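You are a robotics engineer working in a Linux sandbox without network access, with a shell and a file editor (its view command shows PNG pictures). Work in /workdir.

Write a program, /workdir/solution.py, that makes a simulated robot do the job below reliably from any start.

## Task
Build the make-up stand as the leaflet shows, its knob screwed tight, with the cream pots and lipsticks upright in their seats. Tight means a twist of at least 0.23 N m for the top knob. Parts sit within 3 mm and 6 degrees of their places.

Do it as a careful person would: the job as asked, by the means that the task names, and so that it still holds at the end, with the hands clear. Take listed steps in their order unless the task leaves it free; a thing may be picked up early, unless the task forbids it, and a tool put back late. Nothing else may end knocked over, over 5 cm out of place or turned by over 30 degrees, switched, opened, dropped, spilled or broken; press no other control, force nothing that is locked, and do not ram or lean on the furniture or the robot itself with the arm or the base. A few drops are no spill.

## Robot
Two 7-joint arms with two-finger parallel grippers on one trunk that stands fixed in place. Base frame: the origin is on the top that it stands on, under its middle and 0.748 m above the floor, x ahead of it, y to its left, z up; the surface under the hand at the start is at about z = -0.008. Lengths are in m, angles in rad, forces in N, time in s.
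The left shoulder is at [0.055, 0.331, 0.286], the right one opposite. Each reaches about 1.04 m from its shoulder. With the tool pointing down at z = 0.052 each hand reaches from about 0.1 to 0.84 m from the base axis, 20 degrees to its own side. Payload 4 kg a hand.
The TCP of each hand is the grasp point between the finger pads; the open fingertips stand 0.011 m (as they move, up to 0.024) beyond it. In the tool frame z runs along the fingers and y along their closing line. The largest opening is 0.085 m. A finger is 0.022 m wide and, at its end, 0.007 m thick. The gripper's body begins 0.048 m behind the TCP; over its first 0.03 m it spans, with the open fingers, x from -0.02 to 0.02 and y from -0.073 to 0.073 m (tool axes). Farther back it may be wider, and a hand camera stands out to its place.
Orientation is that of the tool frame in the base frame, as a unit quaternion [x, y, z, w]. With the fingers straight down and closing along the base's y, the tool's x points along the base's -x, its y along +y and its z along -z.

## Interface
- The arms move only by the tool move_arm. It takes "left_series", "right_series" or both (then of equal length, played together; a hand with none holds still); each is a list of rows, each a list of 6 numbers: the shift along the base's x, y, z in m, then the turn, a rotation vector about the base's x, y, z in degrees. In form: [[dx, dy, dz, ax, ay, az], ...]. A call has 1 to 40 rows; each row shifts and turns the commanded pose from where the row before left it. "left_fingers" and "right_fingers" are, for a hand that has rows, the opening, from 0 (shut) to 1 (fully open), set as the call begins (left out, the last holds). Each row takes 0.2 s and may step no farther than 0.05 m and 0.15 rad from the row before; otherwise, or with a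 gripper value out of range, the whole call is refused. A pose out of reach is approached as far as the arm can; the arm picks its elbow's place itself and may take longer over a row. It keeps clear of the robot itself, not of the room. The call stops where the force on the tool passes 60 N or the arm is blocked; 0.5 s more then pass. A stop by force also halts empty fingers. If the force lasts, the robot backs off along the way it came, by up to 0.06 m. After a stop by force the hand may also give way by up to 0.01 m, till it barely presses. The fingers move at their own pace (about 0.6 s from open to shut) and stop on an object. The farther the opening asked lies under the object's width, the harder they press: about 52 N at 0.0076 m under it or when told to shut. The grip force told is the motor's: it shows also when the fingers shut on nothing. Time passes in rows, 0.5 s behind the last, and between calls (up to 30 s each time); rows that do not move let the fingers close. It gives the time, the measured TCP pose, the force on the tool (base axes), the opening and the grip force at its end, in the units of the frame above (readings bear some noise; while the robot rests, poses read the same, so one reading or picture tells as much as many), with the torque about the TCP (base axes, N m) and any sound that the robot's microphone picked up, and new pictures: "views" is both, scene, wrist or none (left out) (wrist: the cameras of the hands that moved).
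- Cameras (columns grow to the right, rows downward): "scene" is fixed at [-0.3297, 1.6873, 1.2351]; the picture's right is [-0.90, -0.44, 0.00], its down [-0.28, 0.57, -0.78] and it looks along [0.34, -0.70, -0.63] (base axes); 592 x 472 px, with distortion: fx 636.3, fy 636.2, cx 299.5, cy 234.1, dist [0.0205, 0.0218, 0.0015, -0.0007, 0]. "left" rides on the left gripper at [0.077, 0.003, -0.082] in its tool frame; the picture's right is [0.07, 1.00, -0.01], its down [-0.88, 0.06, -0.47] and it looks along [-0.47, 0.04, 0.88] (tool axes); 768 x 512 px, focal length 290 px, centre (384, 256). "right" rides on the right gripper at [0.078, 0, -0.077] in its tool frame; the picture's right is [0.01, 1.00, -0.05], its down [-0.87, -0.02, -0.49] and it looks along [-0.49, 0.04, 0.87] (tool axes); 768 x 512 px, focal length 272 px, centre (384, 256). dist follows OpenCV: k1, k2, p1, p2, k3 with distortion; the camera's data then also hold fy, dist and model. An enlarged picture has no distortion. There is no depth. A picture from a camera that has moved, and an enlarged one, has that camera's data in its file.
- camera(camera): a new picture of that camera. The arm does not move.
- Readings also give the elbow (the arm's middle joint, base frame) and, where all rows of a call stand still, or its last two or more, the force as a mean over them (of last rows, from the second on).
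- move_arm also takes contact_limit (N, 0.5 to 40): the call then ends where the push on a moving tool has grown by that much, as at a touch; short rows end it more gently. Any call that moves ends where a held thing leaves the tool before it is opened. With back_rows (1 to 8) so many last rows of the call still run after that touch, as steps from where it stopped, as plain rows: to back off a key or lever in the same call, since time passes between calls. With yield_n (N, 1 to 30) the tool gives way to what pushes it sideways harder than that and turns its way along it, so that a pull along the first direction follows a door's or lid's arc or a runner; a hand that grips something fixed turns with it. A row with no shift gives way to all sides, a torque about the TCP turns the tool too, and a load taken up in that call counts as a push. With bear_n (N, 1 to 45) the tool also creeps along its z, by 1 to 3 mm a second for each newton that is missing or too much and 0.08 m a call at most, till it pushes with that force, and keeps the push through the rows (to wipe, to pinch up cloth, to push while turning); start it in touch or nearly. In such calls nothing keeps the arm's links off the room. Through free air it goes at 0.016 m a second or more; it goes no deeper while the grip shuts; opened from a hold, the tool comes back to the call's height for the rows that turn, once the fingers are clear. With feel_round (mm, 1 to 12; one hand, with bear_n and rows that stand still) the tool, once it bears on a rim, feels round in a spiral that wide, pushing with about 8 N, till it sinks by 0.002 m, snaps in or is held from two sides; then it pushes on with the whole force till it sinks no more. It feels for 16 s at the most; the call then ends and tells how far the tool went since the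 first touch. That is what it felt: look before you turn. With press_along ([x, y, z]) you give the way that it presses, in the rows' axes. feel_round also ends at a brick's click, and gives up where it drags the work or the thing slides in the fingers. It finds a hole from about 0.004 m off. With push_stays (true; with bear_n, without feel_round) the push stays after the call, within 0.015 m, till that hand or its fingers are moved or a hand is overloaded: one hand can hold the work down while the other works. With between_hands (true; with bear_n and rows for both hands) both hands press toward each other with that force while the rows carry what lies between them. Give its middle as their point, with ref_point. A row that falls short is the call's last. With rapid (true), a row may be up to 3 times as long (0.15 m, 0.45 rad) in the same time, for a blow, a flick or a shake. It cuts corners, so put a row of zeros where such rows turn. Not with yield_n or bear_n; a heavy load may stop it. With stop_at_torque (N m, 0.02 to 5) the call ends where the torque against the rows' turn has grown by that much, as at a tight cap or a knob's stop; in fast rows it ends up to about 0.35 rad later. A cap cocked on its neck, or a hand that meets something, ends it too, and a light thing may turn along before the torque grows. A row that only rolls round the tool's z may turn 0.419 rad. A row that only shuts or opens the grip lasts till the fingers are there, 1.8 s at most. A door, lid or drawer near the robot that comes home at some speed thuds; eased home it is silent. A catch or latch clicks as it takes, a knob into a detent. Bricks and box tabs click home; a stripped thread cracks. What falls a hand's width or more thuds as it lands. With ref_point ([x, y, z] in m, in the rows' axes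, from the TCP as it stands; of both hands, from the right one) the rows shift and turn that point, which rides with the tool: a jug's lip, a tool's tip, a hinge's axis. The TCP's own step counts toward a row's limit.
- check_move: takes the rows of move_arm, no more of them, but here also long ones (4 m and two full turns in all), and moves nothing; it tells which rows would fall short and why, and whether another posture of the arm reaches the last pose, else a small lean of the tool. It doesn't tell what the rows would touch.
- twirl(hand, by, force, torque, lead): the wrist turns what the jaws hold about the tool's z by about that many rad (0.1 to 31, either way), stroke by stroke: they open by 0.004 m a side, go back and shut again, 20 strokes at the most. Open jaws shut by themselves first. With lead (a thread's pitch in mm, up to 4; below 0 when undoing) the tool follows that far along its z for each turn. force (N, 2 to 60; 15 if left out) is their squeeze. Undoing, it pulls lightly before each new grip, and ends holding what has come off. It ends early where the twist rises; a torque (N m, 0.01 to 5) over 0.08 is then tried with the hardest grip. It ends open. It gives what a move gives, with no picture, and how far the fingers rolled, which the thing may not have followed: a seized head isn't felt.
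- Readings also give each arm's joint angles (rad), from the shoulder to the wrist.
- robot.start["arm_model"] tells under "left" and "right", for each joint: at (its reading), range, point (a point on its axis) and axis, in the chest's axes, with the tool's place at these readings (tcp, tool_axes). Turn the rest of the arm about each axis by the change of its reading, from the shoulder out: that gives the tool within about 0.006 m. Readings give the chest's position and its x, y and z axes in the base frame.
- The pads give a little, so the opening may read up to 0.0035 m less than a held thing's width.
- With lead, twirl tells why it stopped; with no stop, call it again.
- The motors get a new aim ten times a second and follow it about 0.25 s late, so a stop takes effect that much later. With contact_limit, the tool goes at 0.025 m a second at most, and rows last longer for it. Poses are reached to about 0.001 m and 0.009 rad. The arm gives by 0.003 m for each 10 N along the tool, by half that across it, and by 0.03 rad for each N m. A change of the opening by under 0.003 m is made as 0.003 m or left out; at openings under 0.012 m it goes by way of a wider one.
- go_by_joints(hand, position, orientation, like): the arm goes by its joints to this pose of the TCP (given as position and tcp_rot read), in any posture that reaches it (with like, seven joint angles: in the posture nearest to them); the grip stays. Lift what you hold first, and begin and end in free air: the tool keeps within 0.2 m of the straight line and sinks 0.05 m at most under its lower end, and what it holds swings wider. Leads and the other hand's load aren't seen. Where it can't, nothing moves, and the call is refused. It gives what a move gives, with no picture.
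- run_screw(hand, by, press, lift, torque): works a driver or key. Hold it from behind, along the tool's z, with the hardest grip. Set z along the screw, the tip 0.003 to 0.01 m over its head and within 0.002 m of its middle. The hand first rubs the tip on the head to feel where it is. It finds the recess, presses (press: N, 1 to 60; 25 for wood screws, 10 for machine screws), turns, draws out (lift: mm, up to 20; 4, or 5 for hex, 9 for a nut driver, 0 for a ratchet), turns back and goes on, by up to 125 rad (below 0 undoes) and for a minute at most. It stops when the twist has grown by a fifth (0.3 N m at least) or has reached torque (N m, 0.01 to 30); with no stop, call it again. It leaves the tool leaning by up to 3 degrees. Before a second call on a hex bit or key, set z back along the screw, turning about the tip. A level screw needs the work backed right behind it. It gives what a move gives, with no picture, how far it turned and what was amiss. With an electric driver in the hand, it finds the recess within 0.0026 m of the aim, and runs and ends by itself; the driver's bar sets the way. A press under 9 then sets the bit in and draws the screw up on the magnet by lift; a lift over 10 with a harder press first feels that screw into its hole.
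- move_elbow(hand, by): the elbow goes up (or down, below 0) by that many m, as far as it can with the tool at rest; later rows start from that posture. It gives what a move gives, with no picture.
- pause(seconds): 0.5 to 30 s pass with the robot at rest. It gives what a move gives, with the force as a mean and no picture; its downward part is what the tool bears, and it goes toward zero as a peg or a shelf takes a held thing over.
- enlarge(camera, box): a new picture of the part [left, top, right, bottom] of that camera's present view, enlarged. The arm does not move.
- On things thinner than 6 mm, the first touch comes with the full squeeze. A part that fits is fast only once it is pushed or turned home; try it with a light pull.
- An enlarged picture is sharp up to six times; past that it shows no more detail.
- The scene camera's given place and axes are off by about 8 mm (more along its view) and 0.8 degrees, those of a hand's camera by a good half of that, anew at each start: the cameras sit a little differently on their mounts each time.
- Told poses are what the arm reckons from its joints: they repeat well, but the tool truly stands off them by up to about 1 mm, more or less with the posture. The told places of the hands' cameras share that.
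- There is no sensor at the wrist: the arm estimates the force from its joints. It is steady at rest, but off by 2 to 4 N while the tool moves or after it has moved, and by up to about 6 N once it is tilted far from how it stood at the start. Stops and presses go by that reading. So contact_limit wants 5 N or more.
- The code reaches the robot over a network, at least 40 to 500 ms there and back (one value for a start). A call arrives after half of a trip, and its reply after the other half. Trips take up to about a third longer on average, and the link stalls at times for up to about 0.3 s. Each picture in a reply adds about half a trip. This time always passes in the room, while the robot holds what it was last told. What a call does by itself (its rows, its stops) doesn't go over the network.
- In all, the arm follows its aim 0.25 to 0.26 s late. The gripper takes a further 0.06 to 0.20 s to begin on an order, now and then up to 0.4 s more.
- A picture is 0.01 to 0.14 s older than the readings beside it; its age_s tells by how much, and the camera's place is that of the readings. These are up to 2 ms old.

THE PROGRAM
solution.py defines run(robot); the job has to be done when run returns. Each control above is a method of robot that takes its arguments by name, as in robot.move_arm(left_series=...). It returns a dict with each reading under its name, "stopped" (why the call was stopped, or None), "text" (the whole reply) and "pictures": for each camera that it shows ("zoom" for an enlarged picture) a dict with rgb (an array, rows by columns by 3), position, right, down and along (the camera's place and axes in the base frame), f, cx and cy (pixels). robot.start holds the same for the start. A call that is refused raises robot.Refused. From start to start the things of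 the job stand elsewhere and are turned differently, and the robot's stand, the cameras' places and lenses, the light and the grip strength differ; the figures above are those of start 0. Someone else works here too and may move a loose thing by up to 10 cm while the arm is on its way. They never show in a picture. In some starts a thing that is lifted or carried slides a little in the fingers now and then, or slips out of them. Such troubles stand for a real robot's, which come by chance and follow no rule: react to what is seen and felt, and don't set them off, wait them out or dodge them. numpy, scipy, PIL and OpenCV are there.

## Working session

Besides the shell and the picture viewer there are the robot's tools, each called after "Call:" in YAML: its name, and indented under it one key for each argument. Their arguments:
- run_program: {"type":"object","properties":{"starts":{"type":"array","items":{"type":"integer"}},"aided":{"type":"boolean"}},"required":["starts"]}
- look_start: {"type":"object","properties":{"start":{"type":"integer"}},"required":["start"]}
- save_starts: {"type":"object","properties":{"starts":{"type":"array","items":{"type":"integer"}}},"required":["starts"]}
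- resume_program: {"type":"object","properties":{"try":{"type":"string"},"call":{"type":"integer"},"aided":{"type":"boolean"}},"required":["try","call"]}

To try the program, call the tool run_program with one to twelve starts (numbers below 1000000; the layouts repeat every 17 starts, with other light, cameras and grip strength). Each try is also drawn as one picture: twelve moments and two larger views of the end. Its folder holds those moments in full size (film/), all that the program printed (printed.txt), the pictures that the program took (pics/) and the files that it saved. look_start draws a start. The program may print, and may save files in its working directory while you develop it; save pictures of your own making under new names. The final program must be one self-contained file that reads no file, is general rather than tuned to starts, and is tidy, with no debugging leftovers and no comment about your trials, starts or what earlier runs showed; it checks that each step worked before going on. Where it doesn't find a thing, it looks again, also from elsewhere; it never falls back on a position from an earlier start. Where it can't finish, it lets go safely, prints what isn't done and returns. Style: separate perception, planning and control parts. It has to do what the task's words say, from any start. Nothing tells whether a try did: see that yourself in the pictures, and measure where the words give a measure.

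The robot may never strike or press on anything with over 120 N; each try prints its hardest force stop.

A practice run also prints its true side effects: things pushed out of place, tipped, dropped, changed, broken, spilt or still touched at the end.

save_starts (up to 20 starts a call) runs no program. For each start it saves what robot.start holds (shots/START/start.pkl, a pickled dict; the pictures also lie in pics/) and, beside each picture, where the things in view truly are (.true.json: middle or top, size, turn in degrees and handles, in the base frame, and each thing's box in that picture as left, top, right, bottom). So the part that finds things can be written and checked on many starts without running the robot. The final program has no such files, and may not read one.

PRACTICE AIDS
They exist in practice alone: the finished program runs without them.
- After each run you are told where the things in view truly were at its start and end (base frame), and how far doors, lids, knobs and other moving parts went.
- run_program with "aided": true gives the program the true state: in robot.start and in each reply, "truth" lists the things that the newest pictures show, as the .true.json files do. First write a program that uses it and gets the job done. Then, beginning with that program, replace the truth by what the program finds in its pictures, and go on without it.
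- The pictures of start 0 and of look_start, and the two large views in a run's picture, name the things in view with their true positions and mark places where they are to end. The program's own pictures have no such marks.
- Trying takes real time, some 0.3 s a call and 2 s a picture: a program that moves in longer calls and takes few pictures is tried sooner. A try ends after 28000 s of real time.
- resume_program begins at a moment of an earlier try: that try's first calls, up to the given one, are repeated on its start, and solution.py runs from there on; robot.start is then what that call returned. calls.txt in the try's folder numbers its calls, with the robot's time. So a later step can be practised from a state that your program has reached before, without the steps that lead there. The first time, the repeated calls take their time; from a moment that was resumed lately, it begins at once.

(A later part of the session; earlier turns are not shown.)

```bash
cd /workdir && cat src/l_job.py src/j_scout.py src/dd_close.py
```

```text
# =====================================================================================
# The job
# =====================================================================================

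class Job:
    """Works through the leaflet. What comes next follows from the scene, so any step can be tried again."""

    MOST_TROUBLES = 30

    def __init__(self, robot):
        self.handler = Handler(robot)
        self.planner = self.handler.planner
        self.explored = self.sited = self.tight = self.finished = False

    @property
    def scene(self):
        return self.handler.scene

    def run(self):
        troubles = 0
        while not self.finished and troubles < self.MOST_TROUBLES:
            try:
                self._advance()
            except Trouble as trouble:
                troubles += 1
                print(f"Trying again: {trouble}.")
                note("TROUBLE", trouble); keep("trouble%d" % troubles, self.handler)  #dev
                if isinstance(trouble, Dropped):
                    self.scene.lose(list(self.scene.loose))
                    self.scene.stand_sure = False
        if not self.finished:
            self._give_up()

    def _advance(self):
        handler, scene = self.handler, self.scene
        for arm in handler.arms:
            handler.back_off(arm)
        loaded = next((arm for arm in handler.arms if arm.load), None)
        if not self.explored:
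            handler.explore()
            self.explored = True
            keep("scene", handler)  #dev
        elif loaded:
            self._put_away(loaded)
        elif scene.filled and not scene.stand_sure:
            handler.find_stand()
        elif scene.missing():
            handler.search(scene.last_seen)
            if scene.missing():
                raise Trouble(f"a {next(iter(scene.missing()))} is nowhere to be seen")
        elif len(scene.filled) < 2 and self._prepare_site():
            return
        elif scene.knob_place in scene.filled and not self.tight:
            handler.tighten(scene.knob_place)
            self.tight, scene.stand_sure = True, False
        elif scene.open_places():
            self._fill(scene.open_places())
        else:
            for arm in handler.arms:
                handler.rest(arm)
            self.finished = True

    def _prepare_site(self):
        """Does the next thing that is needed for the foot to stand ready and clear, and tells whether there was one."""
        scene = self.scene
        if not self.sited:
            scene.stand, self.sited = self.planner.site(scene, scene.stock("foot")[0]), True
            note("SITE", scene.stand[:3, 3], yaw_of(scene.stand))  #dev
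        clutter = [thing for thing in self.planner.in_the_way(scene, scene.stand) if thing in scene.loose]
        if clutter:
            self._set_aside(clutter)
        elif not scene.filled:
            foot = scene.stock("foot")[0]
            if foot.pose is not scene.stand:
                self.sited = False
                self._move(self.planner.transfers(scene, [foot], [scene.stand], HOVER)[0][0], scene.stand)
            scene.lose(scene.stock("foot"))
            scene.filled.append(scene.places[0])
            self.sited = True
        else:
            return False
        return True

    def _move(self, transfer, goal):
        if transfer is NO_TRANSFER:
            raise NoRoute("no hand can move the part")
        self.handler.pick(transfer)
        self.handler.set_down(transfer.arm, goal)

    def _set_aside(self, things, places=()):
        """Moves one of the things to a free spot, from which it can be taken to one of the places."""
        move = self.planner.staging(self.scene, things, places)
        if not move:
            self.handler.look_round(things)
            raise NoRoute(f"no hand has room to move the {things[0].kind}")
        self._move(*move)

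    def _fill(self, places):
        pairs = self.planner.pairings(self.scene, places)
        if pairs:
            transfer, place = pairs[0]
            self.handler.pick(transfer)
            self.handler.insert(transfer.arm, place)
        else:
            self._set_aside(self.scene.stock(places[0].kind), places)

    def _put_away(self, arm):
        """Frees a hand of a part that could not be built in."""
        spots = self.planner.free_spots(self.scene, arm.load.shape.radius, arm.pose[:3, 3])
        for spot, yaw in itertools.product(spots, range(0, 180, 45)):
            with contextlib.suppress(NoRoute):
                return self.handler.set_down(arm, upright(*spot, yaw * DEG))
        raise NoRoute(f"there is no room to put the {arm.load.kind} down")

    def _give_up(self):
        for arm in self.handler.arms:
            with contextlib.suppress(Trouble):
                self.handler.back_off(arm)
                if arm.load:
                    arm.feel(raised(arm.pose, self.scene.room.level - arm.held.corners[:, 2].min()))
                    self.handler.release(arm)
        for arm in self.handler.arms:
            with contextlib.suppress(Trouble):
                self.handler.rest(arm)
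        undone = Counter(place.kind for place in self.scene.places if place not in self.scene.filled)
        print("Not done:", ", ".join([f"{count} x {kind}" for kind, count in undone.items()] + ["tightening the knob"] * (not self.tight)))


def run(robot):
    Job(robot).run()
# =====================================================================================
# Control: getting about and looking
# =====================================================================================

class Scout:
    """Moves the arms through free room, and keeps the scene up to date with what their cameras show."""

    def __init__(self, robot):
        self.arms = [Arm(robot, "left"), Arm(robot, "right")]
        self.planner = Planner(self.arms)
        self.scene = None
        self.overviews = []  # (arm, view) since the present search began
        self.free = [point + 0.16 * heading(turn) for arm in self.arms for turn in np.arange(12) * 30 * DEG
                     for point in (arm.kinematics.shoulder, arm.pose[:3, 3])]

    def go(self, options, opening=None, make_way=True):
        """Takes the first of the options to which a route is free, and returns it."""
        for option in options[:12]:
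            arm, other = option.arm, self.planner.other(option.arm)
            if make_way:
                self.rest(other)
            balls = arm.balls() if opening is None else np.vstack([arm.balls(), hand_balls(opening)])
            reach = self.planner.reach(arm, self.planner.space(self.scene), balls, other.joints)
            route = reach.route(arm.joints, option.joints, self.planner.detours(arm, option.joints))
            if route:
                arm.travel(route, option.tool)
                if opening is not None and abs(arm.width - opening) > 3 * MM:
                    arm.open_to(opening)
                return option
            note("no route", arm.name, arm.joints, option.joints)  #dev
        raise NoRoute("no arm can get to where it is needed")

    def rest(self, arm):
        if np.abs(arm.joints - arm.rest).max() > 0.1:
            self.go([Option(0, arm, arm.kinematics.forward(arm.rest[None])[0][0], arm.rest)], make_way=False)
            arm.rest = arm.joints

    def shift(self, arm, shifts):
        """Moves the tool by the first of the shifts that is free, and tells whether there was one."""
        reach = self.planner.reach(arm, self.planner.space(self.scene), arm.balls(), self.planner.other(arm).joints)
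        for shift in shifts:
            if reach.straight(arm.joints, shift, 0.01) is not None:
                arm.move(shifted(arm.pose, shift))
                return True
        return False

    def explore(self):
        """Maps the table, calibrates both cameras and finds all parts."""
        middle = np.mean([arm.pose[:3, 3] for arm in self.arms], axis=0)
        for arm in self.arms:
            arm.rise_to(0.44, LOOKING_WIDTH)
        self.overviews = [(arm, view) for arm in self.arms for view in arm.overview()]
        self._rebuild_scene(1.0, -0.005)
        discs, done = {}, 0
        while True:
            for _, view in self.overviews[done:]:
                discs.update({disc.kind: (disc, scale) for disc, scale in discs_in(view, self.scene.room.level)
                              if view.enlarged or disc.kind not in discs})
            done = len(self.overviews)
            note("discs", [(kind, disc.pose[:3, 3], scale) for kind, (disc, scale) in discs.items()])  #dev
            if len(discs) == len(DISC_RADII) or not self._look_down([middle], 0.7):
                break
        for disc, _ in discs.values():
            self.scene.take_in(disc)
        tiers = [disc for disc in self.scene.loose if "tier" in disc.kind]
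        if not tiers:
            raise Trouble("the tiers are nowhere to be seen")
        calibration = Calibration(np.median([scale for _, scale in discs.values()]))
        for arm in sorted(self.arms, key=lambda arm: -effort(arm.joints, arm.rest)):
            self._calibrate(arm, tiers, calibration)
        self._rebuild_scene(calibration.scale, calibration.level)
        self.search([middle], afresh=False)
        self.look_round(self.scene.loose)

    def _rebuild_scene(self, scale, level):
        """Begins the scene anew from the overviews, with the cameras as they are known now."""
        room = Room(level, self.free)
        for arm in self.arms:
            views = [view for owner, view in self.overviews if owner is arm]
            arm.palette = Palette(list(zip(views[::2], views[1::2])), level)
            for view in views:
                view.camera, view.masks = view.told @ arm.correction, arm.palette.masks(view)
                room.carve(view)
        for start, _, radius in self.planner.trunk:
            room.explain(Solid(radius, 0, 0, pose(start)).corners)
        self.scene = Scene(room, scale)
        self._choose_rests()

    def _choose_rests(self):
        space = self.planner.space(self.scene)
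        for arm in self.arms:
            arm.rest = next((option.joints for option in self.planner.rests(arm, space)), arm.rest)

    def _look_down(self, interest, radius):
        """Takes an overview from a new spot near those of interest, and tells whether there was one."""
        for options in self.planner.overviews(self.scene, interest, [view.eye[:2] for _, view in self.overviews], radius):
            try:
                arm = self.go(options[:3], LOOKING_WIDTH).arm
            except NoRoute:
                continue
            for view in arm.overview():
                self.scene.room.carve(view)
                self.overviews.append((arm, view))
            return True
        return False

    def look_round(self, things):
        """Makes sure how much room there is next to the things."""
        self.overviews = []
        while self._look_down(list(self.scene.room.vantage_points(things)), 0.06):
            pass

    def _calibrate(self, arm, tiers, calibration):
        """Looks at a tier from several sides to learn how the camera sits on the hand."""
        space = self.planner.space(self.scene)
        tier, options = max(((tier, self.planner.looks(space, tier.middle, (-30, 0, 35), (0.19, 0.32), [arm])) for tier in tiers),
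                            key=lambda choice: len(choice[1]))
        options = [options[index] for index in
                   calibration.most_telling([option.tool @ arm.mount for option in options], tier.middle, 7)]
        calibration.begin(arm.name, tier)

        def took_in(view):
            view.camera = view.told @ arm.correction
            expected = Thing(tier.kind, kit_shapes(calibration.scale)[tier.kind], calibration.targets[arm.name])
            starts = [each.at(raised(each.pose, up * MM)) for each in turned(expected, (-2, 0, 2)) for up in range(-14, 15, 7)]
            fit = Fit(expected, [view], [0.01] * 3 + [0.03] * 3, start=slide(starts, view, (), 0.018).pose)
            shot("cal", view, expected, fit)  #dev
            if fit.quality > 0.7:
                calibration.add(arm.name, view, fit.pose)
                for each in self.arms:
                    each.correction = calibration.corrections.get(each.name, each.correction)
            return fit.quality > 0.7

        doubtful = []
        for option in sorted(options, key=lambda option: option.joints[6] * -np.sign(arm.joints[6])):
            with contextlib.suppress(NoRoute):
                self.go([option], LOOKING_WIDTH)
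                view = arm.look(tier.at(calibration.targets[arm.name]).corners, 0.02)
                doubtful += [] if took_in(view) else [view]
        for view in doubtful:
            took_in(view)
        good = sum(sighting[0] == arm.name for sighting in calibration.sightings)
        note("calibrated", arm.name, good, calibration.misses, calibration.scale, calibration.level, difference(arm.correction, pose()) * 1e3)  #dev
        if good < 5 or calibration.misses[arm.name] > 2.5:
            raise Trouble(f"the views of the {arm.name} camera do not agree")

    def search(self, near, afresh=True):
        """Finds the parts that are missing from the scene, looking near the given points first."""
        scene = self.scene
        if afresh:
            self.overviews = []
        survey = Survey(scene.shapes, scene.room.level, scene.missing(), scene.loose + scene.built())
        while True:
            for _, view in self.overviews[len(survey.views):]:
                survey.add(view)
            aside, hints, lacking = survey.open_questions()
            hints = [hint for hint in hints if norm(np.array(near) - hint).min() < 0.6]
            note("search", len(survey.views), dict(lacking), len(aside), len(hints))  #dev
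            if not (self._look_down(aside, 0.1) or self._look_down(hints, 0.1) or (lacking and self._look_down(near, 0.65))):
                break
        for thing in survey.parts(0.52):
            scene.take_in(thing)
            note("found", thing.kind, thing.middle, "yaw %.0f tilt %.1f" % (yaw_of(thing.pose) / DEG, tilt_of(thing.pose) / DEG), [round(q, 2) for q, t in survey.sightings if t is thing])  #dev
        self.overviews = []

    def find_stand(self):
        """Finds from above where the stand is and how it is turned."""
        scene = self.scene
        anchor = scene.anchors(scene.knob_place)[0]
        for distance in (0.3, 0.16):
            top = apply(scene.stand, UP * STUD_TOP * scene.unit)
            options = self.planner.looks(self.planner.space(scene), top, [0], [distance], self.arms)
            arm = self.go(options, LOOKING_WIDTH).arm
            part, others = scene.part_at(anchor), scene.built(but=anchor)
            view = arm.wide_view()
            if is_gone(part, view, others):
                shifts = np.mgrid[-0.1:0.1:6j, -0.1:0.1:6j, :1].reshape(3, -1).T
                moved = slide([part.at(shifted(part.pose, shift)) for shift in shifts], view, others, 0.02)
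                scene.stand = moved.pose @ inverse(anchor.frame)
        if not scene.sight_stand(anchor, anchor, arm.look(scene.bare_corners(anchor)), range(-45, 45, 3)):
            raise Trouble("the stand is not to be seen")


# =====================================================================================
# Perception: parts from close by
# =====================================================================================

def presence(thing, view, others):
    """The share of a thing's unhidden spots that show its colour, or 1 if too few are in sight to tell."""
    patch = thing.shape.patch
    points = apply(thing.pose, np.vstack([patch.mean(0) + share * (patch[::len(patch) // 30 + 1] - patch.mean(0)) for share in (0.4, 0.8)]))
    seen = in_sight(points, view, others)
    mask = cv2.dilate(view.masks[thing.shape.colour], np.ones((5, 5), np.uint8))
    return sample(mask, view.project(points[seen])).mean() if seen.mean() > 0.3 else 1.0


def is_gone(thing, view, others):
    """Whether a view shows that a thing is not where it was."""
    if thing.shape.radius < 0.06:
        return presence(thing, view, others) < 0.15
    fit = Fit(thing, [view], loose_doubt(thing, 0.003), others, 4 * MM, spacing=3 * MM)
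    return fit.count > 120 and fit.quality < 0.4


def refound(thing, views, others, first):
    """A loose thing as close views show it, or None if it is not there. Later views only shift it on its level."""
    turns = [0] if not thing.shape.symmetry else range(-42, 43, 3) if first and thing.kind in ("foot", "sleeve") else (-3, 0, 3)
    start = slide(turned(thing, turns), views[-1], others, 5 * MM)
    doubt = loose_doubt(thing, 0.003) if first else [0.002, 0.002, 0.0002, 0.002, 0.002, 0.05]
    fit = Fit(start, views, doubt, others, spacing=fine_spacing(thing))
    shot("find", views[-1], thing, fit, others)  #dev
    found = thing.at(fit.pose)
    note("presence", presence(found, views[-1], others))  #dev
    return found if fit.quality > (0.5 if thing.shape.symmetry else 0.35) and presence(found, views[-1], others) > 0.3 else None


def fine_spacing(thing):
    return 1.5 * MM if thing.shape.radius > 0.06 else 0.8 * MM


def gripped(thing, view, others, tool):
    """The fit of a thing between the fingers. It counts as having slid only if that fits clearly better."""
    closing = tool[:3, 1]
    axes = np.c_[unit(np.cross(closing, UP)), closing, np.cross(unit(np.cross(closing, UP)), closing)]
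    steady = Fit(thing, [view], [0.0007, 0.0007, 0.0002, 0.01, 0.015, 0.01], others, 2 * MM, axes, spacing=fine_spacing(thing))
    shot("held", view, thing, steady, others)  #dev
    if steady.weakest > 0.8:
        return steady
    swung = [thing.at(tool @ pose(axes=rot_y(angle * DEG)) @ inverse(tool) @ thing.pose) for angle in range(-20, 21, 4)]
    slid = Fit(slide(swung, view, others, 0.01, axes[:, ::2]), [view], [0.003, 0.0007, 0.003, 0.01, 0.1, 0.01], others, 2 * MM,
               axes, spacing=fine_spacing(thing))
    shot("slid", view, thing, slid, others, slid.quality + slid.weakest > steady.quality + steady.weakest + 0.2)  #dev
    return slid if slid.quality + slid.weakest > steady.quality + steady.weakest + 0.2 else steady
```

```bash
cd /workdir && cat src/i_arm.py src/e_scene.py src/c_fit.py
```

```text
# =====================================================================================
# Control: one arm with its gripper and camera
# =====================================================================================

class Trouble(Exception):
    """A step did not go as planned."""


class NoRoute(Trouble):
    """No way is free for an arm."""


class Dropped(Trouble):
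    """The hand has lost what it held."""


class Arm:
    """load is the thing that the hand holds, with its pose in the tool's frame, and hold is the way it is held."""

    FULL_WIDTH = 0.085
    FREE_BOX = (166, 0, 602, 290)  # the part of the picture beyond the fingers

    def __init__(self, robot, name):
        start = robot.start
        self.robot, self.name = robot, name
        self.kinematics = Kinematics(start["arm_model"][name], pose(start["chest position"], np.array(start["chest axes"]).T))
        self.load = self.hold = self.palette = self.way_out = None
        self._read(start)
        self.rest = self.joints
        self.first_view = View(start["pictures"][name])
        self.mount, self.correction = inverse(self.pose) @ self.first_view.told, pose()

    def _read(self, reply):
        def reading(name):
            return reply[f"{self.name}_{name}"]

        self.pose = pose(reading("position"), Rotation.from_quat(reading("tcp_rot")).as_matrix())
        self.joints = self.kinematics.follow([reading("joint angles")], self.pose[None], 2)[0][0]
        self.width, self.squeeze, self.twist = reading("width"), reading("gripper_force"), reading("moment")[2]
        self.stopped = reply["stopped"]
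        trace(self, reply)  #dev
        if self.load and ("left the tool" in (self.stopped or "") or self.squeeze < 0.5 or
                          self.width < max(self.hold.width - 4 * MM, MM)):
            kind, self.load = self.load.kind, None
            raise Dropped(f"the {kind} slipped out of the fingers")

    @property
    def held(self):
        return self.load.at(self.pose @ self.load.pose)

    def balls(self):
        """The hand as it is now, with its load."""
        return np.vstack([hand_balls(self.width)] + ([thing_balls(self.load)] if self.load else []))

    def _order(self, control, **arguments):
        try:
            reply = control(**arguments)
        except self.robot.Refused as refusal:
            raise Trouble(f"the {self.name} arm refused to move: {refusal}") from None
        self._read(reply)

    def _rows(self, rows, opening=None, **limits):
        if opening is not None:
            limits[f"{self.name}_fingers"] = float(np.clip(opening / self.FULL_WIDTH, 0, 1))
        rows = np.array(rows) / np.repeat([1, DEG], 3)
        self._order(self.robot.move_arm, **{f"{self.name}_series": rows.tolist()}, **limits)

    def _rows_through(self, targets, step):
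        rows = []
        for start, end in zip([self.pose, *targets], targets):
            count = max(math.ceil((gap(start, end) / [step, 0.12]).max()), 1)
            rows += [difference(end, start) / count] * count
        return rows

    def _check_arrival(self, target):
        if self.stopped or (gap(self.pose, target) > [0.006, 0.04]).any():
            raise Trouble(f"the {self.name} arm did not get where it was sent: {self.stopped or 'out of reach'}")

    def move(self, *targets, opening=None):
        """Moves the tool in straight lines through the poses."""
        self._rows(self._rows_through(targets, 0.025 if self.load else 0.04), opening)
        self._check_arrival(targets[-1])

    def rise_to(self, height, opening=None):
        """Goes straight up to a height, as far as the arm can."""
        self._rows(self._rows_through([raised(self.pose, max(height - self.pose[2, 3], 0))], 0.04), opening)

    def feel(self, target, force=8):
        """Moves towards a pose till the tool meets that much force. Returns how far it stopped short."""
        self._rows(self._rows_through([target], 0.02), contact_limit=force)
        return gap(self.pose, target)[0]

    def swing(self, joints):
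        """Turns all joints evenly to a posture."""
        start = self.joints
        for share in np.linspace(0, 1, math.ceil(np.abs(joints - start)[:6].max() / 1.1 + 1e-9) + 1)[1:]:
            like = start + share * (joints - start)
            target = self.kinematics.forward(like[None])[0][0]
            self._order(self.robot.go_by_joints, hand=self.name, position=target[:3, 3].tolist(), like=like.tolist(),
                        orientation=Rotation.from_matrix(target[:3, :3]).as_quat().tolist())
            self._check_arrival(target)

    def travel(self, route, target):
        """Goes up to the route, along it, and down to the target."""
        first, last = self.kinematics.forward(np.array([route[0], route[-1]]))[0]
        if gap(first, self.pose)[0] > 0.01:
            self.move(first)
        for joints in route[1:]:
            self.swing(joints)
        if gap(last, target)[0] > 0.01:
            self.move(target)

    def open_to(self, opening):
        self._rows([np.zeros(6)], opening)

    def grip(self, width):
        """Grips a sturdy thing hard, and tells whether it has the expected width."""
        self.open_to(width - 0.008)
        return self.squeeze > 5 and -min(3.5 * MM, width - MM) < self.width - width < 2.5 * MM

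    def grip_gently(self, width):
        """Shuts a little farther each time till the fingers just bear on a fragile thing, and tells whether they do."""
        for under in np.arange(0.8, 2.7, 0.33) * MM:
            if self.width < width + 2 * MM:
                self.open_to(width + 4 * MM)
            self.open_to(width - under)
            if self.squeeze >= 1.7:
                return True
        return False

    def roll(self, angle, step, sink=0.0, **limits):
        """Turns the upright tool clockwise, as seen from above, by step in each row."""
        count = max(math.ceil(abs(angle) / step - 1e-6), 1)
        self._rows([np.array([0, 0, -sink, 0, 0, -angle]) / count] * count, **limits)

    def room_to_roll(self):
        """How far the wrist can still turn the upright tool clockwise."""
        low, high = self.kinematics.limits[6]
        return self.joints[6] - low if self.kinematics.forward(self.joints[None])[2][0, 6, 2] > 0 else high - self.joints[6]

    def inch_round(self, twist):
        """Turns on in small steps till two readings show the twist, and tells whether they did."""
        readings = 0
        for _ in range(min(14, int(self.room_to_roll() / 0.06) - 2)):
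            self.roll(0.06, 0.03)
            readings += self.twist >= twist
            if readings == 2:
                return True
        return False

    def _view(self, picture, of_load=False):
        view = View(picture, self.correction, self.outlook(self.pose).screens[:1 if of_load else None])
        if self.palette:
            view.masks = self.palette.masks(view)
        return view

    def outlook(self, tool):
        """A view without a picture of its own, which tells what the camera would have before it at a tool pose."""
        view = copy.copy(self.first_view)
        view.camera = tool @ self.mount @ self.correction
        view.screens = [Thing("hand", hand_shape(self.width, MM), tool)]
        view.screens += [self.load.at(tool @ self.load.pose)] if self.load else []
        return view

    def look(self, points, margin=0.012, of_load=False):
        """An enlarged view of the points and of a margin round them."""
        outlook = self.outlook(self.pose)
        pixels, border = outlook.project(points), margin / outlook.pixel_size(points.mean(0))
        low = np.clip(pixels.min(0) - border, 0, outlook.size - 64)
        high = np.clip(pixels.max(0) + border, low + 64, outlook.size)
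        reply = self.robot.enlarge(camera=self.name, box=np.r_[low, high].astype(int).tolist())
        return self._view(reply["pictures"]["zoom"], of_load)

    def wide_view(self):
        return self._view(self.robot.camera(camera=self.name)["pictures"][self.name])

    def overview(self):
        """The whole picture, and an enlarged one of what lies beyond the fingers."""
        return [self.wide_view(), self._view(self.robot.enlarge(camera=self.name, box=list(self.FREE_BOX))["pictures"]["zoom"])]


# =====================================================================================
# Perception: what is known of the work place
# =====================================================================================

class Place:
    """Where a part belongs, in the foot's frame, and on which part.

    entry is how far above that it meets the stand first; proud is how far above that it rests until screwed down.
    """

    def __init__(self, kind, frame, carrier=None, entry=0.0, proud=0.0):
        self.kind, self.frame, self.carrier, self.entry, self.proud = kind, frame, carrier, entry, proud


def leaflet_steps(shapes, u):
    """The places that each step of the leaflet fills."""
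    foot = Place("foot", pose())

    def on_post(kind, height, proud=0.0):
        return Place(kind, pose(UP * height * u), foot, (STUD_TOP - height) * u, proud * u)

    def on_tier(kind, tier, frames, entry):
        return [Place(kind, tier.frame @ frame, tier, (entry - TIER_FLOOR) * u) for frame in frames]

    large, small = on_post("large tier", FOOT_TOP), on_post("small tier", FOOT_TOP + HUB_TOP + SLEEVE_TOP)
    return [[foot], [large],
            on_tier("long divider", large, shapes["large tier"].slots, HUB_TOP),
            on_tier("pot", large, shapes["large tier"].seats, 11.5),
            [on_post("sleeve", FOOT_TOP + HUB_TOP)], [small],
            on_tier("short divider", small, shapes["small tier"].slots, HUB_TOP),
            [on_post("knob", FOOT_TOP + 2 * HUB_TOP + SLEEVE_TOP, proud=7.0)],
            on_tier("lipstick", small, shapes["small tier"].seats, 19.5)]


class Scene:
    """The room, the loose parts, and the stand with the places on it that are filled."""

    def __init__(self, room, scale):
        self.room, self.unit, self.shapes = room, scale * MM, kit_shapes(scale)
        self.steps = leaflet_steps(self.shapes, self.unit)
        self.places = [place for step in self.steps for place in step]
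        self.knob_place = next(place for place in self.places if place.proud)
        self.loose, self.racks, self.filled, self.last_seen = [], [], [], []
        self.stand, self.stand_sure = pose(), False

    def part_at(self, place):
        return Thing(place.kind, self.shapes[place.kind], self.stand @ place.frame)

    def goal(self, place):
        return raised(self.part_at(place).pose, place.proud)

    def open_places(self):
        """What is still to be filled of the first step that is not done."""
        return next(filter(None, ([place for place in step if place not in self.filled] for step in self.steps)), [])

    def built(self, but=None):
        return [self.part_at(place) for place in self.filled if place is not but]

    def things(self):
        return self.loose + self.racks + self.built()

    def near(self, thing):
        """The other things that may hide some of a thing."""
        return [other for other in self.things() if other is not thing and
                norm(other.middle - thing.middle) < other.shape.bound + thing.shape.bound + 0.1]

    def stock(self, kind):
        return [thing for thing in self.loose if thing.kind == kind]

    def missing(self):
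        """How many parts of each kind are neither built in nor known to be somewhere."""
        return Counter(place.kind for place in self.places if place not in self.filled) - \
            Counter(thing.kind for thing in self.loose)

    def take_in(self, thing):
        """Adds a loose part. The rack under a divider is of the table's colour, so it is assumed rather than seen."""
        self.loose.append(thing)
        self.room.explain(thing.corners)
        if "divider" in thing.kind and tilt_of(thing.pose) < 0.5 and not self.filled:
            self.racks.append(Thing("rack", self.shapes["rack"], upright(*thing.middle[:2], self.room.level, yaw_of(thing.pose))))
            self.room.explain(self.racks[-1].corners)

    def lose(self, things):
        self.loose = [thing for thing in self.loose if thing not in things]
        self.last_seen = [thing.middle for thing in things] + self.last_seen[-1:]

    def settled(self, thing):
        """The thing standing squarely on the table, if it seems to."""
        if may_sit_askew(thing) or thing.pose[2, 3] > self.room.level + 0.01:
            return thing
        return thing.at(upright(*thing.middle[:2], self.room.level, yaw_of(thing.pose)))

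    def anchors(self, place):
        """The built parts that tell where a place is: its tier, or else the top tier and the post."""
        if place.carrier.kind != "foot":
            return [place.carrier]
        return [other for other in self.filled if "tier" in other.kind][-1:] + [place.carrier]

    def _covered(self, anchor):
        return anchor.kind == "foot" and len(self.filled) > 1

    def bare_corners(self, anchor):
        """The corners of as much of a built part as can be seen from above."""
        corners = self.part_at(anchor).corners
        return corners[corners[:, 2] > self.stand[2, 3] + 0.1] if self._covered(anchor) else corners

    def sight_stand(self, anchor, place, view, turns=(-3, 0, 3)):
        """Moves the stand to where a view shows a built part, most exactly at a place. Tells whether it shows it."""
        part = self.part_at(anchor)
        others = self.built(but=anchor) + self.loose
        if self._covered(anchor):
            fit = Fit(part, [view], [0.001, 0.001, 0.0001, 0.0005, 0.0005, 0.01], others, 2.5 * MM, spacing=0.7 * MM)
        else:
            fit = Fit(slide(turned(part, turns), view, others, 6 * MM), [view], [0.003, 0.003, 0.001, 0.004, 0.004, 0.05], others)
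        shot("stand", view, part, fit, others)  #dev
        if fit.quality > 0.55:
            frame, point = fit.pose @ inverse(anchor.frame), place.frame[:3, 3] + UP * place.entry
            self.stand = upright(*apply(frame, point), yaw_of(frame)) @ pose(-point)
        self.stand_sure = fit.quality > 0.55 or self._covered(anchor)
        return self.stand_sure

    def supposing(self, **changes):
        other = copy.copy(self)
        vars(other).update(changes)
        return other


# =====================================================================================
# Perception: pictures, and fitting shapes to their edges
# =====================================================================================

def told_camera(picture):
    return pose(picture["position"], rot(rotvec(np.c_[picture["right"], picture["down"], picture["along"]])))


class View:
    """A picture with the pose of its camera. screens are the robot's own parts, which may hide things."""

    def __init__(self, picture, correction=np.eye(4), screens=()):
        self.told = told_camera(picture)
        self.camera, self.screens, self.masks = self.told @ correction, list(screens), {}
        self.focal, self.centre = picture["f"], np.array([picture["cx"], picture["cy"]]) - 0.5
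        self.size = np.array(picture["rgb"].shape[1::-1])
        self.rgb = picture["rgb"]
        self.enlarged = self.focal > 0.5 * self.size[0]
        self.colours = cv2.GaussianBlur(np.float32(picture["rgb"]), (0, 0), 0.8)
        self.levels = cv2.GaussianBlur(cv2.pyrDown(cv2.pyrDown(self.colours)), (0, 0), 1.4) + 10

    @property
    def eye(self):
        return self.camera[:3, 3]

    def project(self, points):
        local = apply(inverse(self.camera), points)
        return self.centre + self.focal * local[..., :2] / np.maximum(local[..., 2:], 1e-3)

    def on_level(self, pixels, height):
        """Where the rays through the pixels reach a height."""
        flat = (np.asarray(pixels) - self.centre) / self.focal
        rays = np.concatenate([flat, np.ones_like(flat[..., :1])], axis=-1) @ self.camera[:3, :3].T
        return self.eye + rays * (height - self.eye[2]) / np.minimum(rays[..., 2:], -1e-3)

    def shows(self, pixels, border=3):
        return ((pixels >= border) & (pixels < self.size - 1 - border)).all(-1)

    def pixel_size(self, point):
        return max(apply(inverse(self.camera), point)[2], 0.02) / self.focal

    def laid_flat(self, image, corner, step, cells):
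        """The image as a level grid shows it. Its first index counts steps along x from the corner."""
        lens = np.array([[self.focal, 0, self.centre[0]], [0, self.focal, self.centre[1]], [0, 0, 1]])
        matrix = lens @ self.camera[:3, :3].T @ np.c_[[0, step, 0], [step, 0, 0], corner - self.eye]
        flat = cv2.warpPerspective(image, matrix, tuple(cells[::-1]), flags=cv2.INTER_NEAREST | cv2.WARP_INVERSE_MAP)
        rows, columns = np.ogrid[:cells[0], :cells[1]]
        return flat * (matrix[2, 0] * columns > -matrix[2, 1] * rows - matrix[2, 2])

    def stencil(self, points):
        """The pixels that the convex hull of the points covers."""
        image = np.zeros(self.size[::-1], np.uint8)
        hull = cv2.convexHull(np.int32(np.clip(self.project(points), -1e4, 1e4).round()))
        return cv2.fillConvexPoly(image, hull, 1) > 0


def sample(image, pixels):
    """Values of an image between its pixels."""
    flat = np.float32(pixels).reshape(-1, 2)
    padded = np.zeros((-(-max(len(flat), 1) // 1024) * 1024, 2), np.float32)
    padded[:len(flat)] = np.clip(flat, -1e4, 1e4)
    values = cv2.remap(image, padded.reshape(-1, 1024, 2), None, cv2.INTER_LINEAR, borderMode=cv2.BORDER_REPLICATE)
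    return values.reshape(len(padded), -1)[:len(flat)].reshape(np.shape(pixels)[:-1] + image.shape[2:])


class Edges:
    """Points on the edges of a thing that a view should show, with their outward normals in it."""

    def __init__(self, thing, view, others=(), spacing=1.5 * MM):
        lines = []
        for index, solid in enumerate(thing.shape.outlined):
            flat = np.float32(view.project(apply(thing.pose, solid.corners)))
            hull = cv2.convexHull(flat, clockwise=True, returnPoints=False).ravel()
            lines.append((solid.corners[np.r_[hull, hull[0]]], OUTLINE, index))
        lines += [(line, style, -1) for line, style in thing.shape.lines]
        parts = []
        for line, style, owner in lines:
            run = np.r_[0, np.cumsum(norm(np.diff(line, axis=0)))]
            count = max(int(run[-1] / spacing), 1)
            places = (np.arange(count) + 0.5) * run[-1] / count
            piece = np.searchsorted(run, places) - 1
            along = unit(line[piece + 1] - line[piece])
            parts.append(np.c_[line[piece] + along * (places - run[piece])[:, None], along,
                               np.full(count, style), np.full(count, owner)])
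        table = np.vstack(parts)
        points = apply(thing.pose, table[:, :3])
        pixels = view.project(points)
        unshortened = norm(np.cross(unit(points - view.eye), table[:, 3:6] @ thing.pose[:3, :3].T))
        seen = np.diff(np.cumsum(np.minimum(unshortened + 0.1, 1)).astype(int), prepend=0) > 0
        seen &= view.shows(pixels) & ~thing.hides(points, view.eye, table[:, 7])
        for other in (*others, *view.screens):
            seen[seen] = ~other.hides(points[seen], view.eye)
        table, pixels = table[seen], pixels[seen]
        along = unit(view.project(apply(thing.pose, table[:, :3] + 0.1 * MM * table[:, 3:6])) - pixels)
        self.view, self.local, self.styles, self.owners = view, table[:, :3], table[:, 6], table[:, 7]
        self.normals = np.c_[-along[:, 1], along[:, 0]]
        self.pixel = view.pixel_size(points[seen].mean(0) if seen.any() else thing.middle)

    def strengths(self, pixels):
        """How strongly the picture changes across the edges, at pixels given as (edge, any, 2)."""
        normals = self.normals[:, None]
        view = self.view
        change = sample(view.colours, pixels - normals) - sample(view.colours, pixels + normals)
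        red, green, blue = np.moveaxis(change / sample(view.levels, pixels / 4), -1, 0)
        colour, light = np.hypot(red - green, blue - green), (red + green + blue) / 3
        styles = self.styles[:, None]
        return np.where(styles == BRIGHT_INSIDE, np.maximum(light, 0),
                        np.hypot(colour, light * np.where(styles == CREASE, 1.0, 0.5)))

    def nearest(self, frame, reach):
        """The edges in the picture near those of the thing at a pose: their pixels and their weights."""
        pixels = self.view.project(apply(frame, self.local))
        reach = max(reach / self.pixel, 2.0)
        steps = np.arange(-math.ceil(reach) - 1, math.ceil(reach) + 2)
        across = pixels[:, None] + steps[:, None] * self.normals[:, None]
        along = self.normals[:, None, ::-1] * [1, -1]
        profile = np.mean([self.strengths(across + shift * along) for shift in (-1.5, 0, 1.5)], axis=0)
        before, here, after = profile[:, :-2], profile[:, 1:-1], profile[:, 2:]
        merit = ((here >= before) & (here > after)) * np.sqrt(here) * np.exp(-(steps[1:-1] / reach) ** 2)
        rows, best = np.arange(len(pixels)), merit.argmax(1)
        before, here, after = before[rows, best], here[rows, best], after[rows, best]
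        offsets = steps[1:-1][best] + np.clip(0.5 * (after - before) / (2 * here - before - after + 1e-9), -1, 1)
        rise = here - np.percentile(profile, 20, axis=1)
        return pixels + offsets[:, None] * self.normals, np.clip((rise - 0.012) / 0.03, 0, 1) * (merit[rows, best] > 0)


class Fit:
    """The pose at which a thing's edges meet those in some views.

    doubt holds the standard deviations of the thing's given pose, three shifts and three turns along
    axes. quality is the share of its edges that the pictures show where the fitted pose has them, and
    weakest is that share among the edges of the worst direction.
    """

    def __init__(self, thing, views, doubt, others=(), reach=3 * MM, axes=np.eye(3), start=None, spacing=1.5 * MM):
        frame = thing.pose if start is None else start
        pivot = UP * thing.shape.height / 2
        both = np.kron(np.eye(2), axes)
        prior = both @ np.diag(1 / np.square(doubt)) @ both.T
        for window in np.geomspace(reach, 0.6 * MM, 5 if reach > 1.5 * MM else 2):
            edges = [Edges(thing.at(frame), view, others, spacing) for view in views]
            edges = [each for each in edges if len(each.local)]
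            found = [each.nearest(frame, window) for each in edges]
            for _ in range(4):
                middle = apply(frame, pivot)
                away = np.r_[middle - thing.middle, rotvec(frame[:3, :3] @ thing.pose[:3, :3].T)]
                normal, right = prior.copy(), -prior @ away
                for each, (pixels, weights) in zip(edges, found):
                    misses, slopes = self._misses(each, frame, pixels, middle)
                    noise = max(0.5, 0.25 * MM / each.pixel)
                    weights = weights / (1 + (misses / max(0.3 * window / each.pixel, 0.7)) ** 2) ** 2 / noise ** 2
                    normal += slopes.T @ (slopes * weights[:, None])
                    right += slopes.T @ (misses * weights)
                step = np.linalg.solve(normal, right)
                frame = pose(middle + step[:3], rot(step[3:])) @ shifted(frame, -middle)
        self.pose = frame
        self.doubt = np.sqrt(np.diag(np.linalg.inv(normal)))
        hits = [weights * (np.abs(self._misses(each, frame, pixels, middle)[0]) < max(1.2, 0.35 * MM / each.pixel))
                for each, (pixels, weights) in zip(edges, found)]
        self.count = sum(map(len, hits))
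        self.quality = self.weakest = sum(map(np.sum, hits)) / max(self.count, 15)
        for each, hit in zip(edges, hits):
            facing = (each.normals @ np.array([heading(turn * 15 * DEG)[:2] for turn in range(12)]).T) ** 8
            self.weakest = min(self.weakest, ((hit @ facing + 1) / (facing.sum(0) + 1)).min())

    @staticmethod
    def _misses(edges, frame, pixels, middle):
        """How far the found edges lie from the thing's, in pixels, and how a change of pose moves these."""
        view = edges.view
        points = apply(frame, edges.local)
        local = apply(inverse(view.camera), points)
        flat = local[:, :2] / local[:, 2:]
        slope = np.c_[edges.normals, -(edges.normals * flat).sum(1)] * view.focal / local[:, 2:] @ view.camera[:3, :3].T
        misses = ((pixels - view.centre - view.focal * flat) * edges.normals).sum(1)
        return misses, np.c_[slope, np.cross(points - middle, slope)]


def slide(things, view, others, reach, plane=np.eye(3, 2)):
    """That of the things which meets most edges when it is shifted in a plane by up to reach, so shifted."""
    best, best_score = things[0], 0.0
    for thing in things:
        edges = Edges(thing, view, others, max(thing.shape.radius / 16, 2 * MM))
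        if len(edges.local) < 8:
            continue
        steps = np.linspace(-reach, reach, 2 * int(np.clip(reach / (edges.pixel * 1.5), 1, 16)) + 1)
        shifts = np.array(list(itertools.product(steps, steps))) @ plane.T
        pixels = view.project(apply(thing.pose, edges.local)[:, None] + shifts)
        scores = (np.minimum(edges.strengths(pixels), 0.12) * view.shows(pixels)).mean(0)
        if scores.max() > best_score:
            best, best_score = thing.at(shifted(thing.pose, shifts[scores.argmax()])), scores.max()
    return best
```

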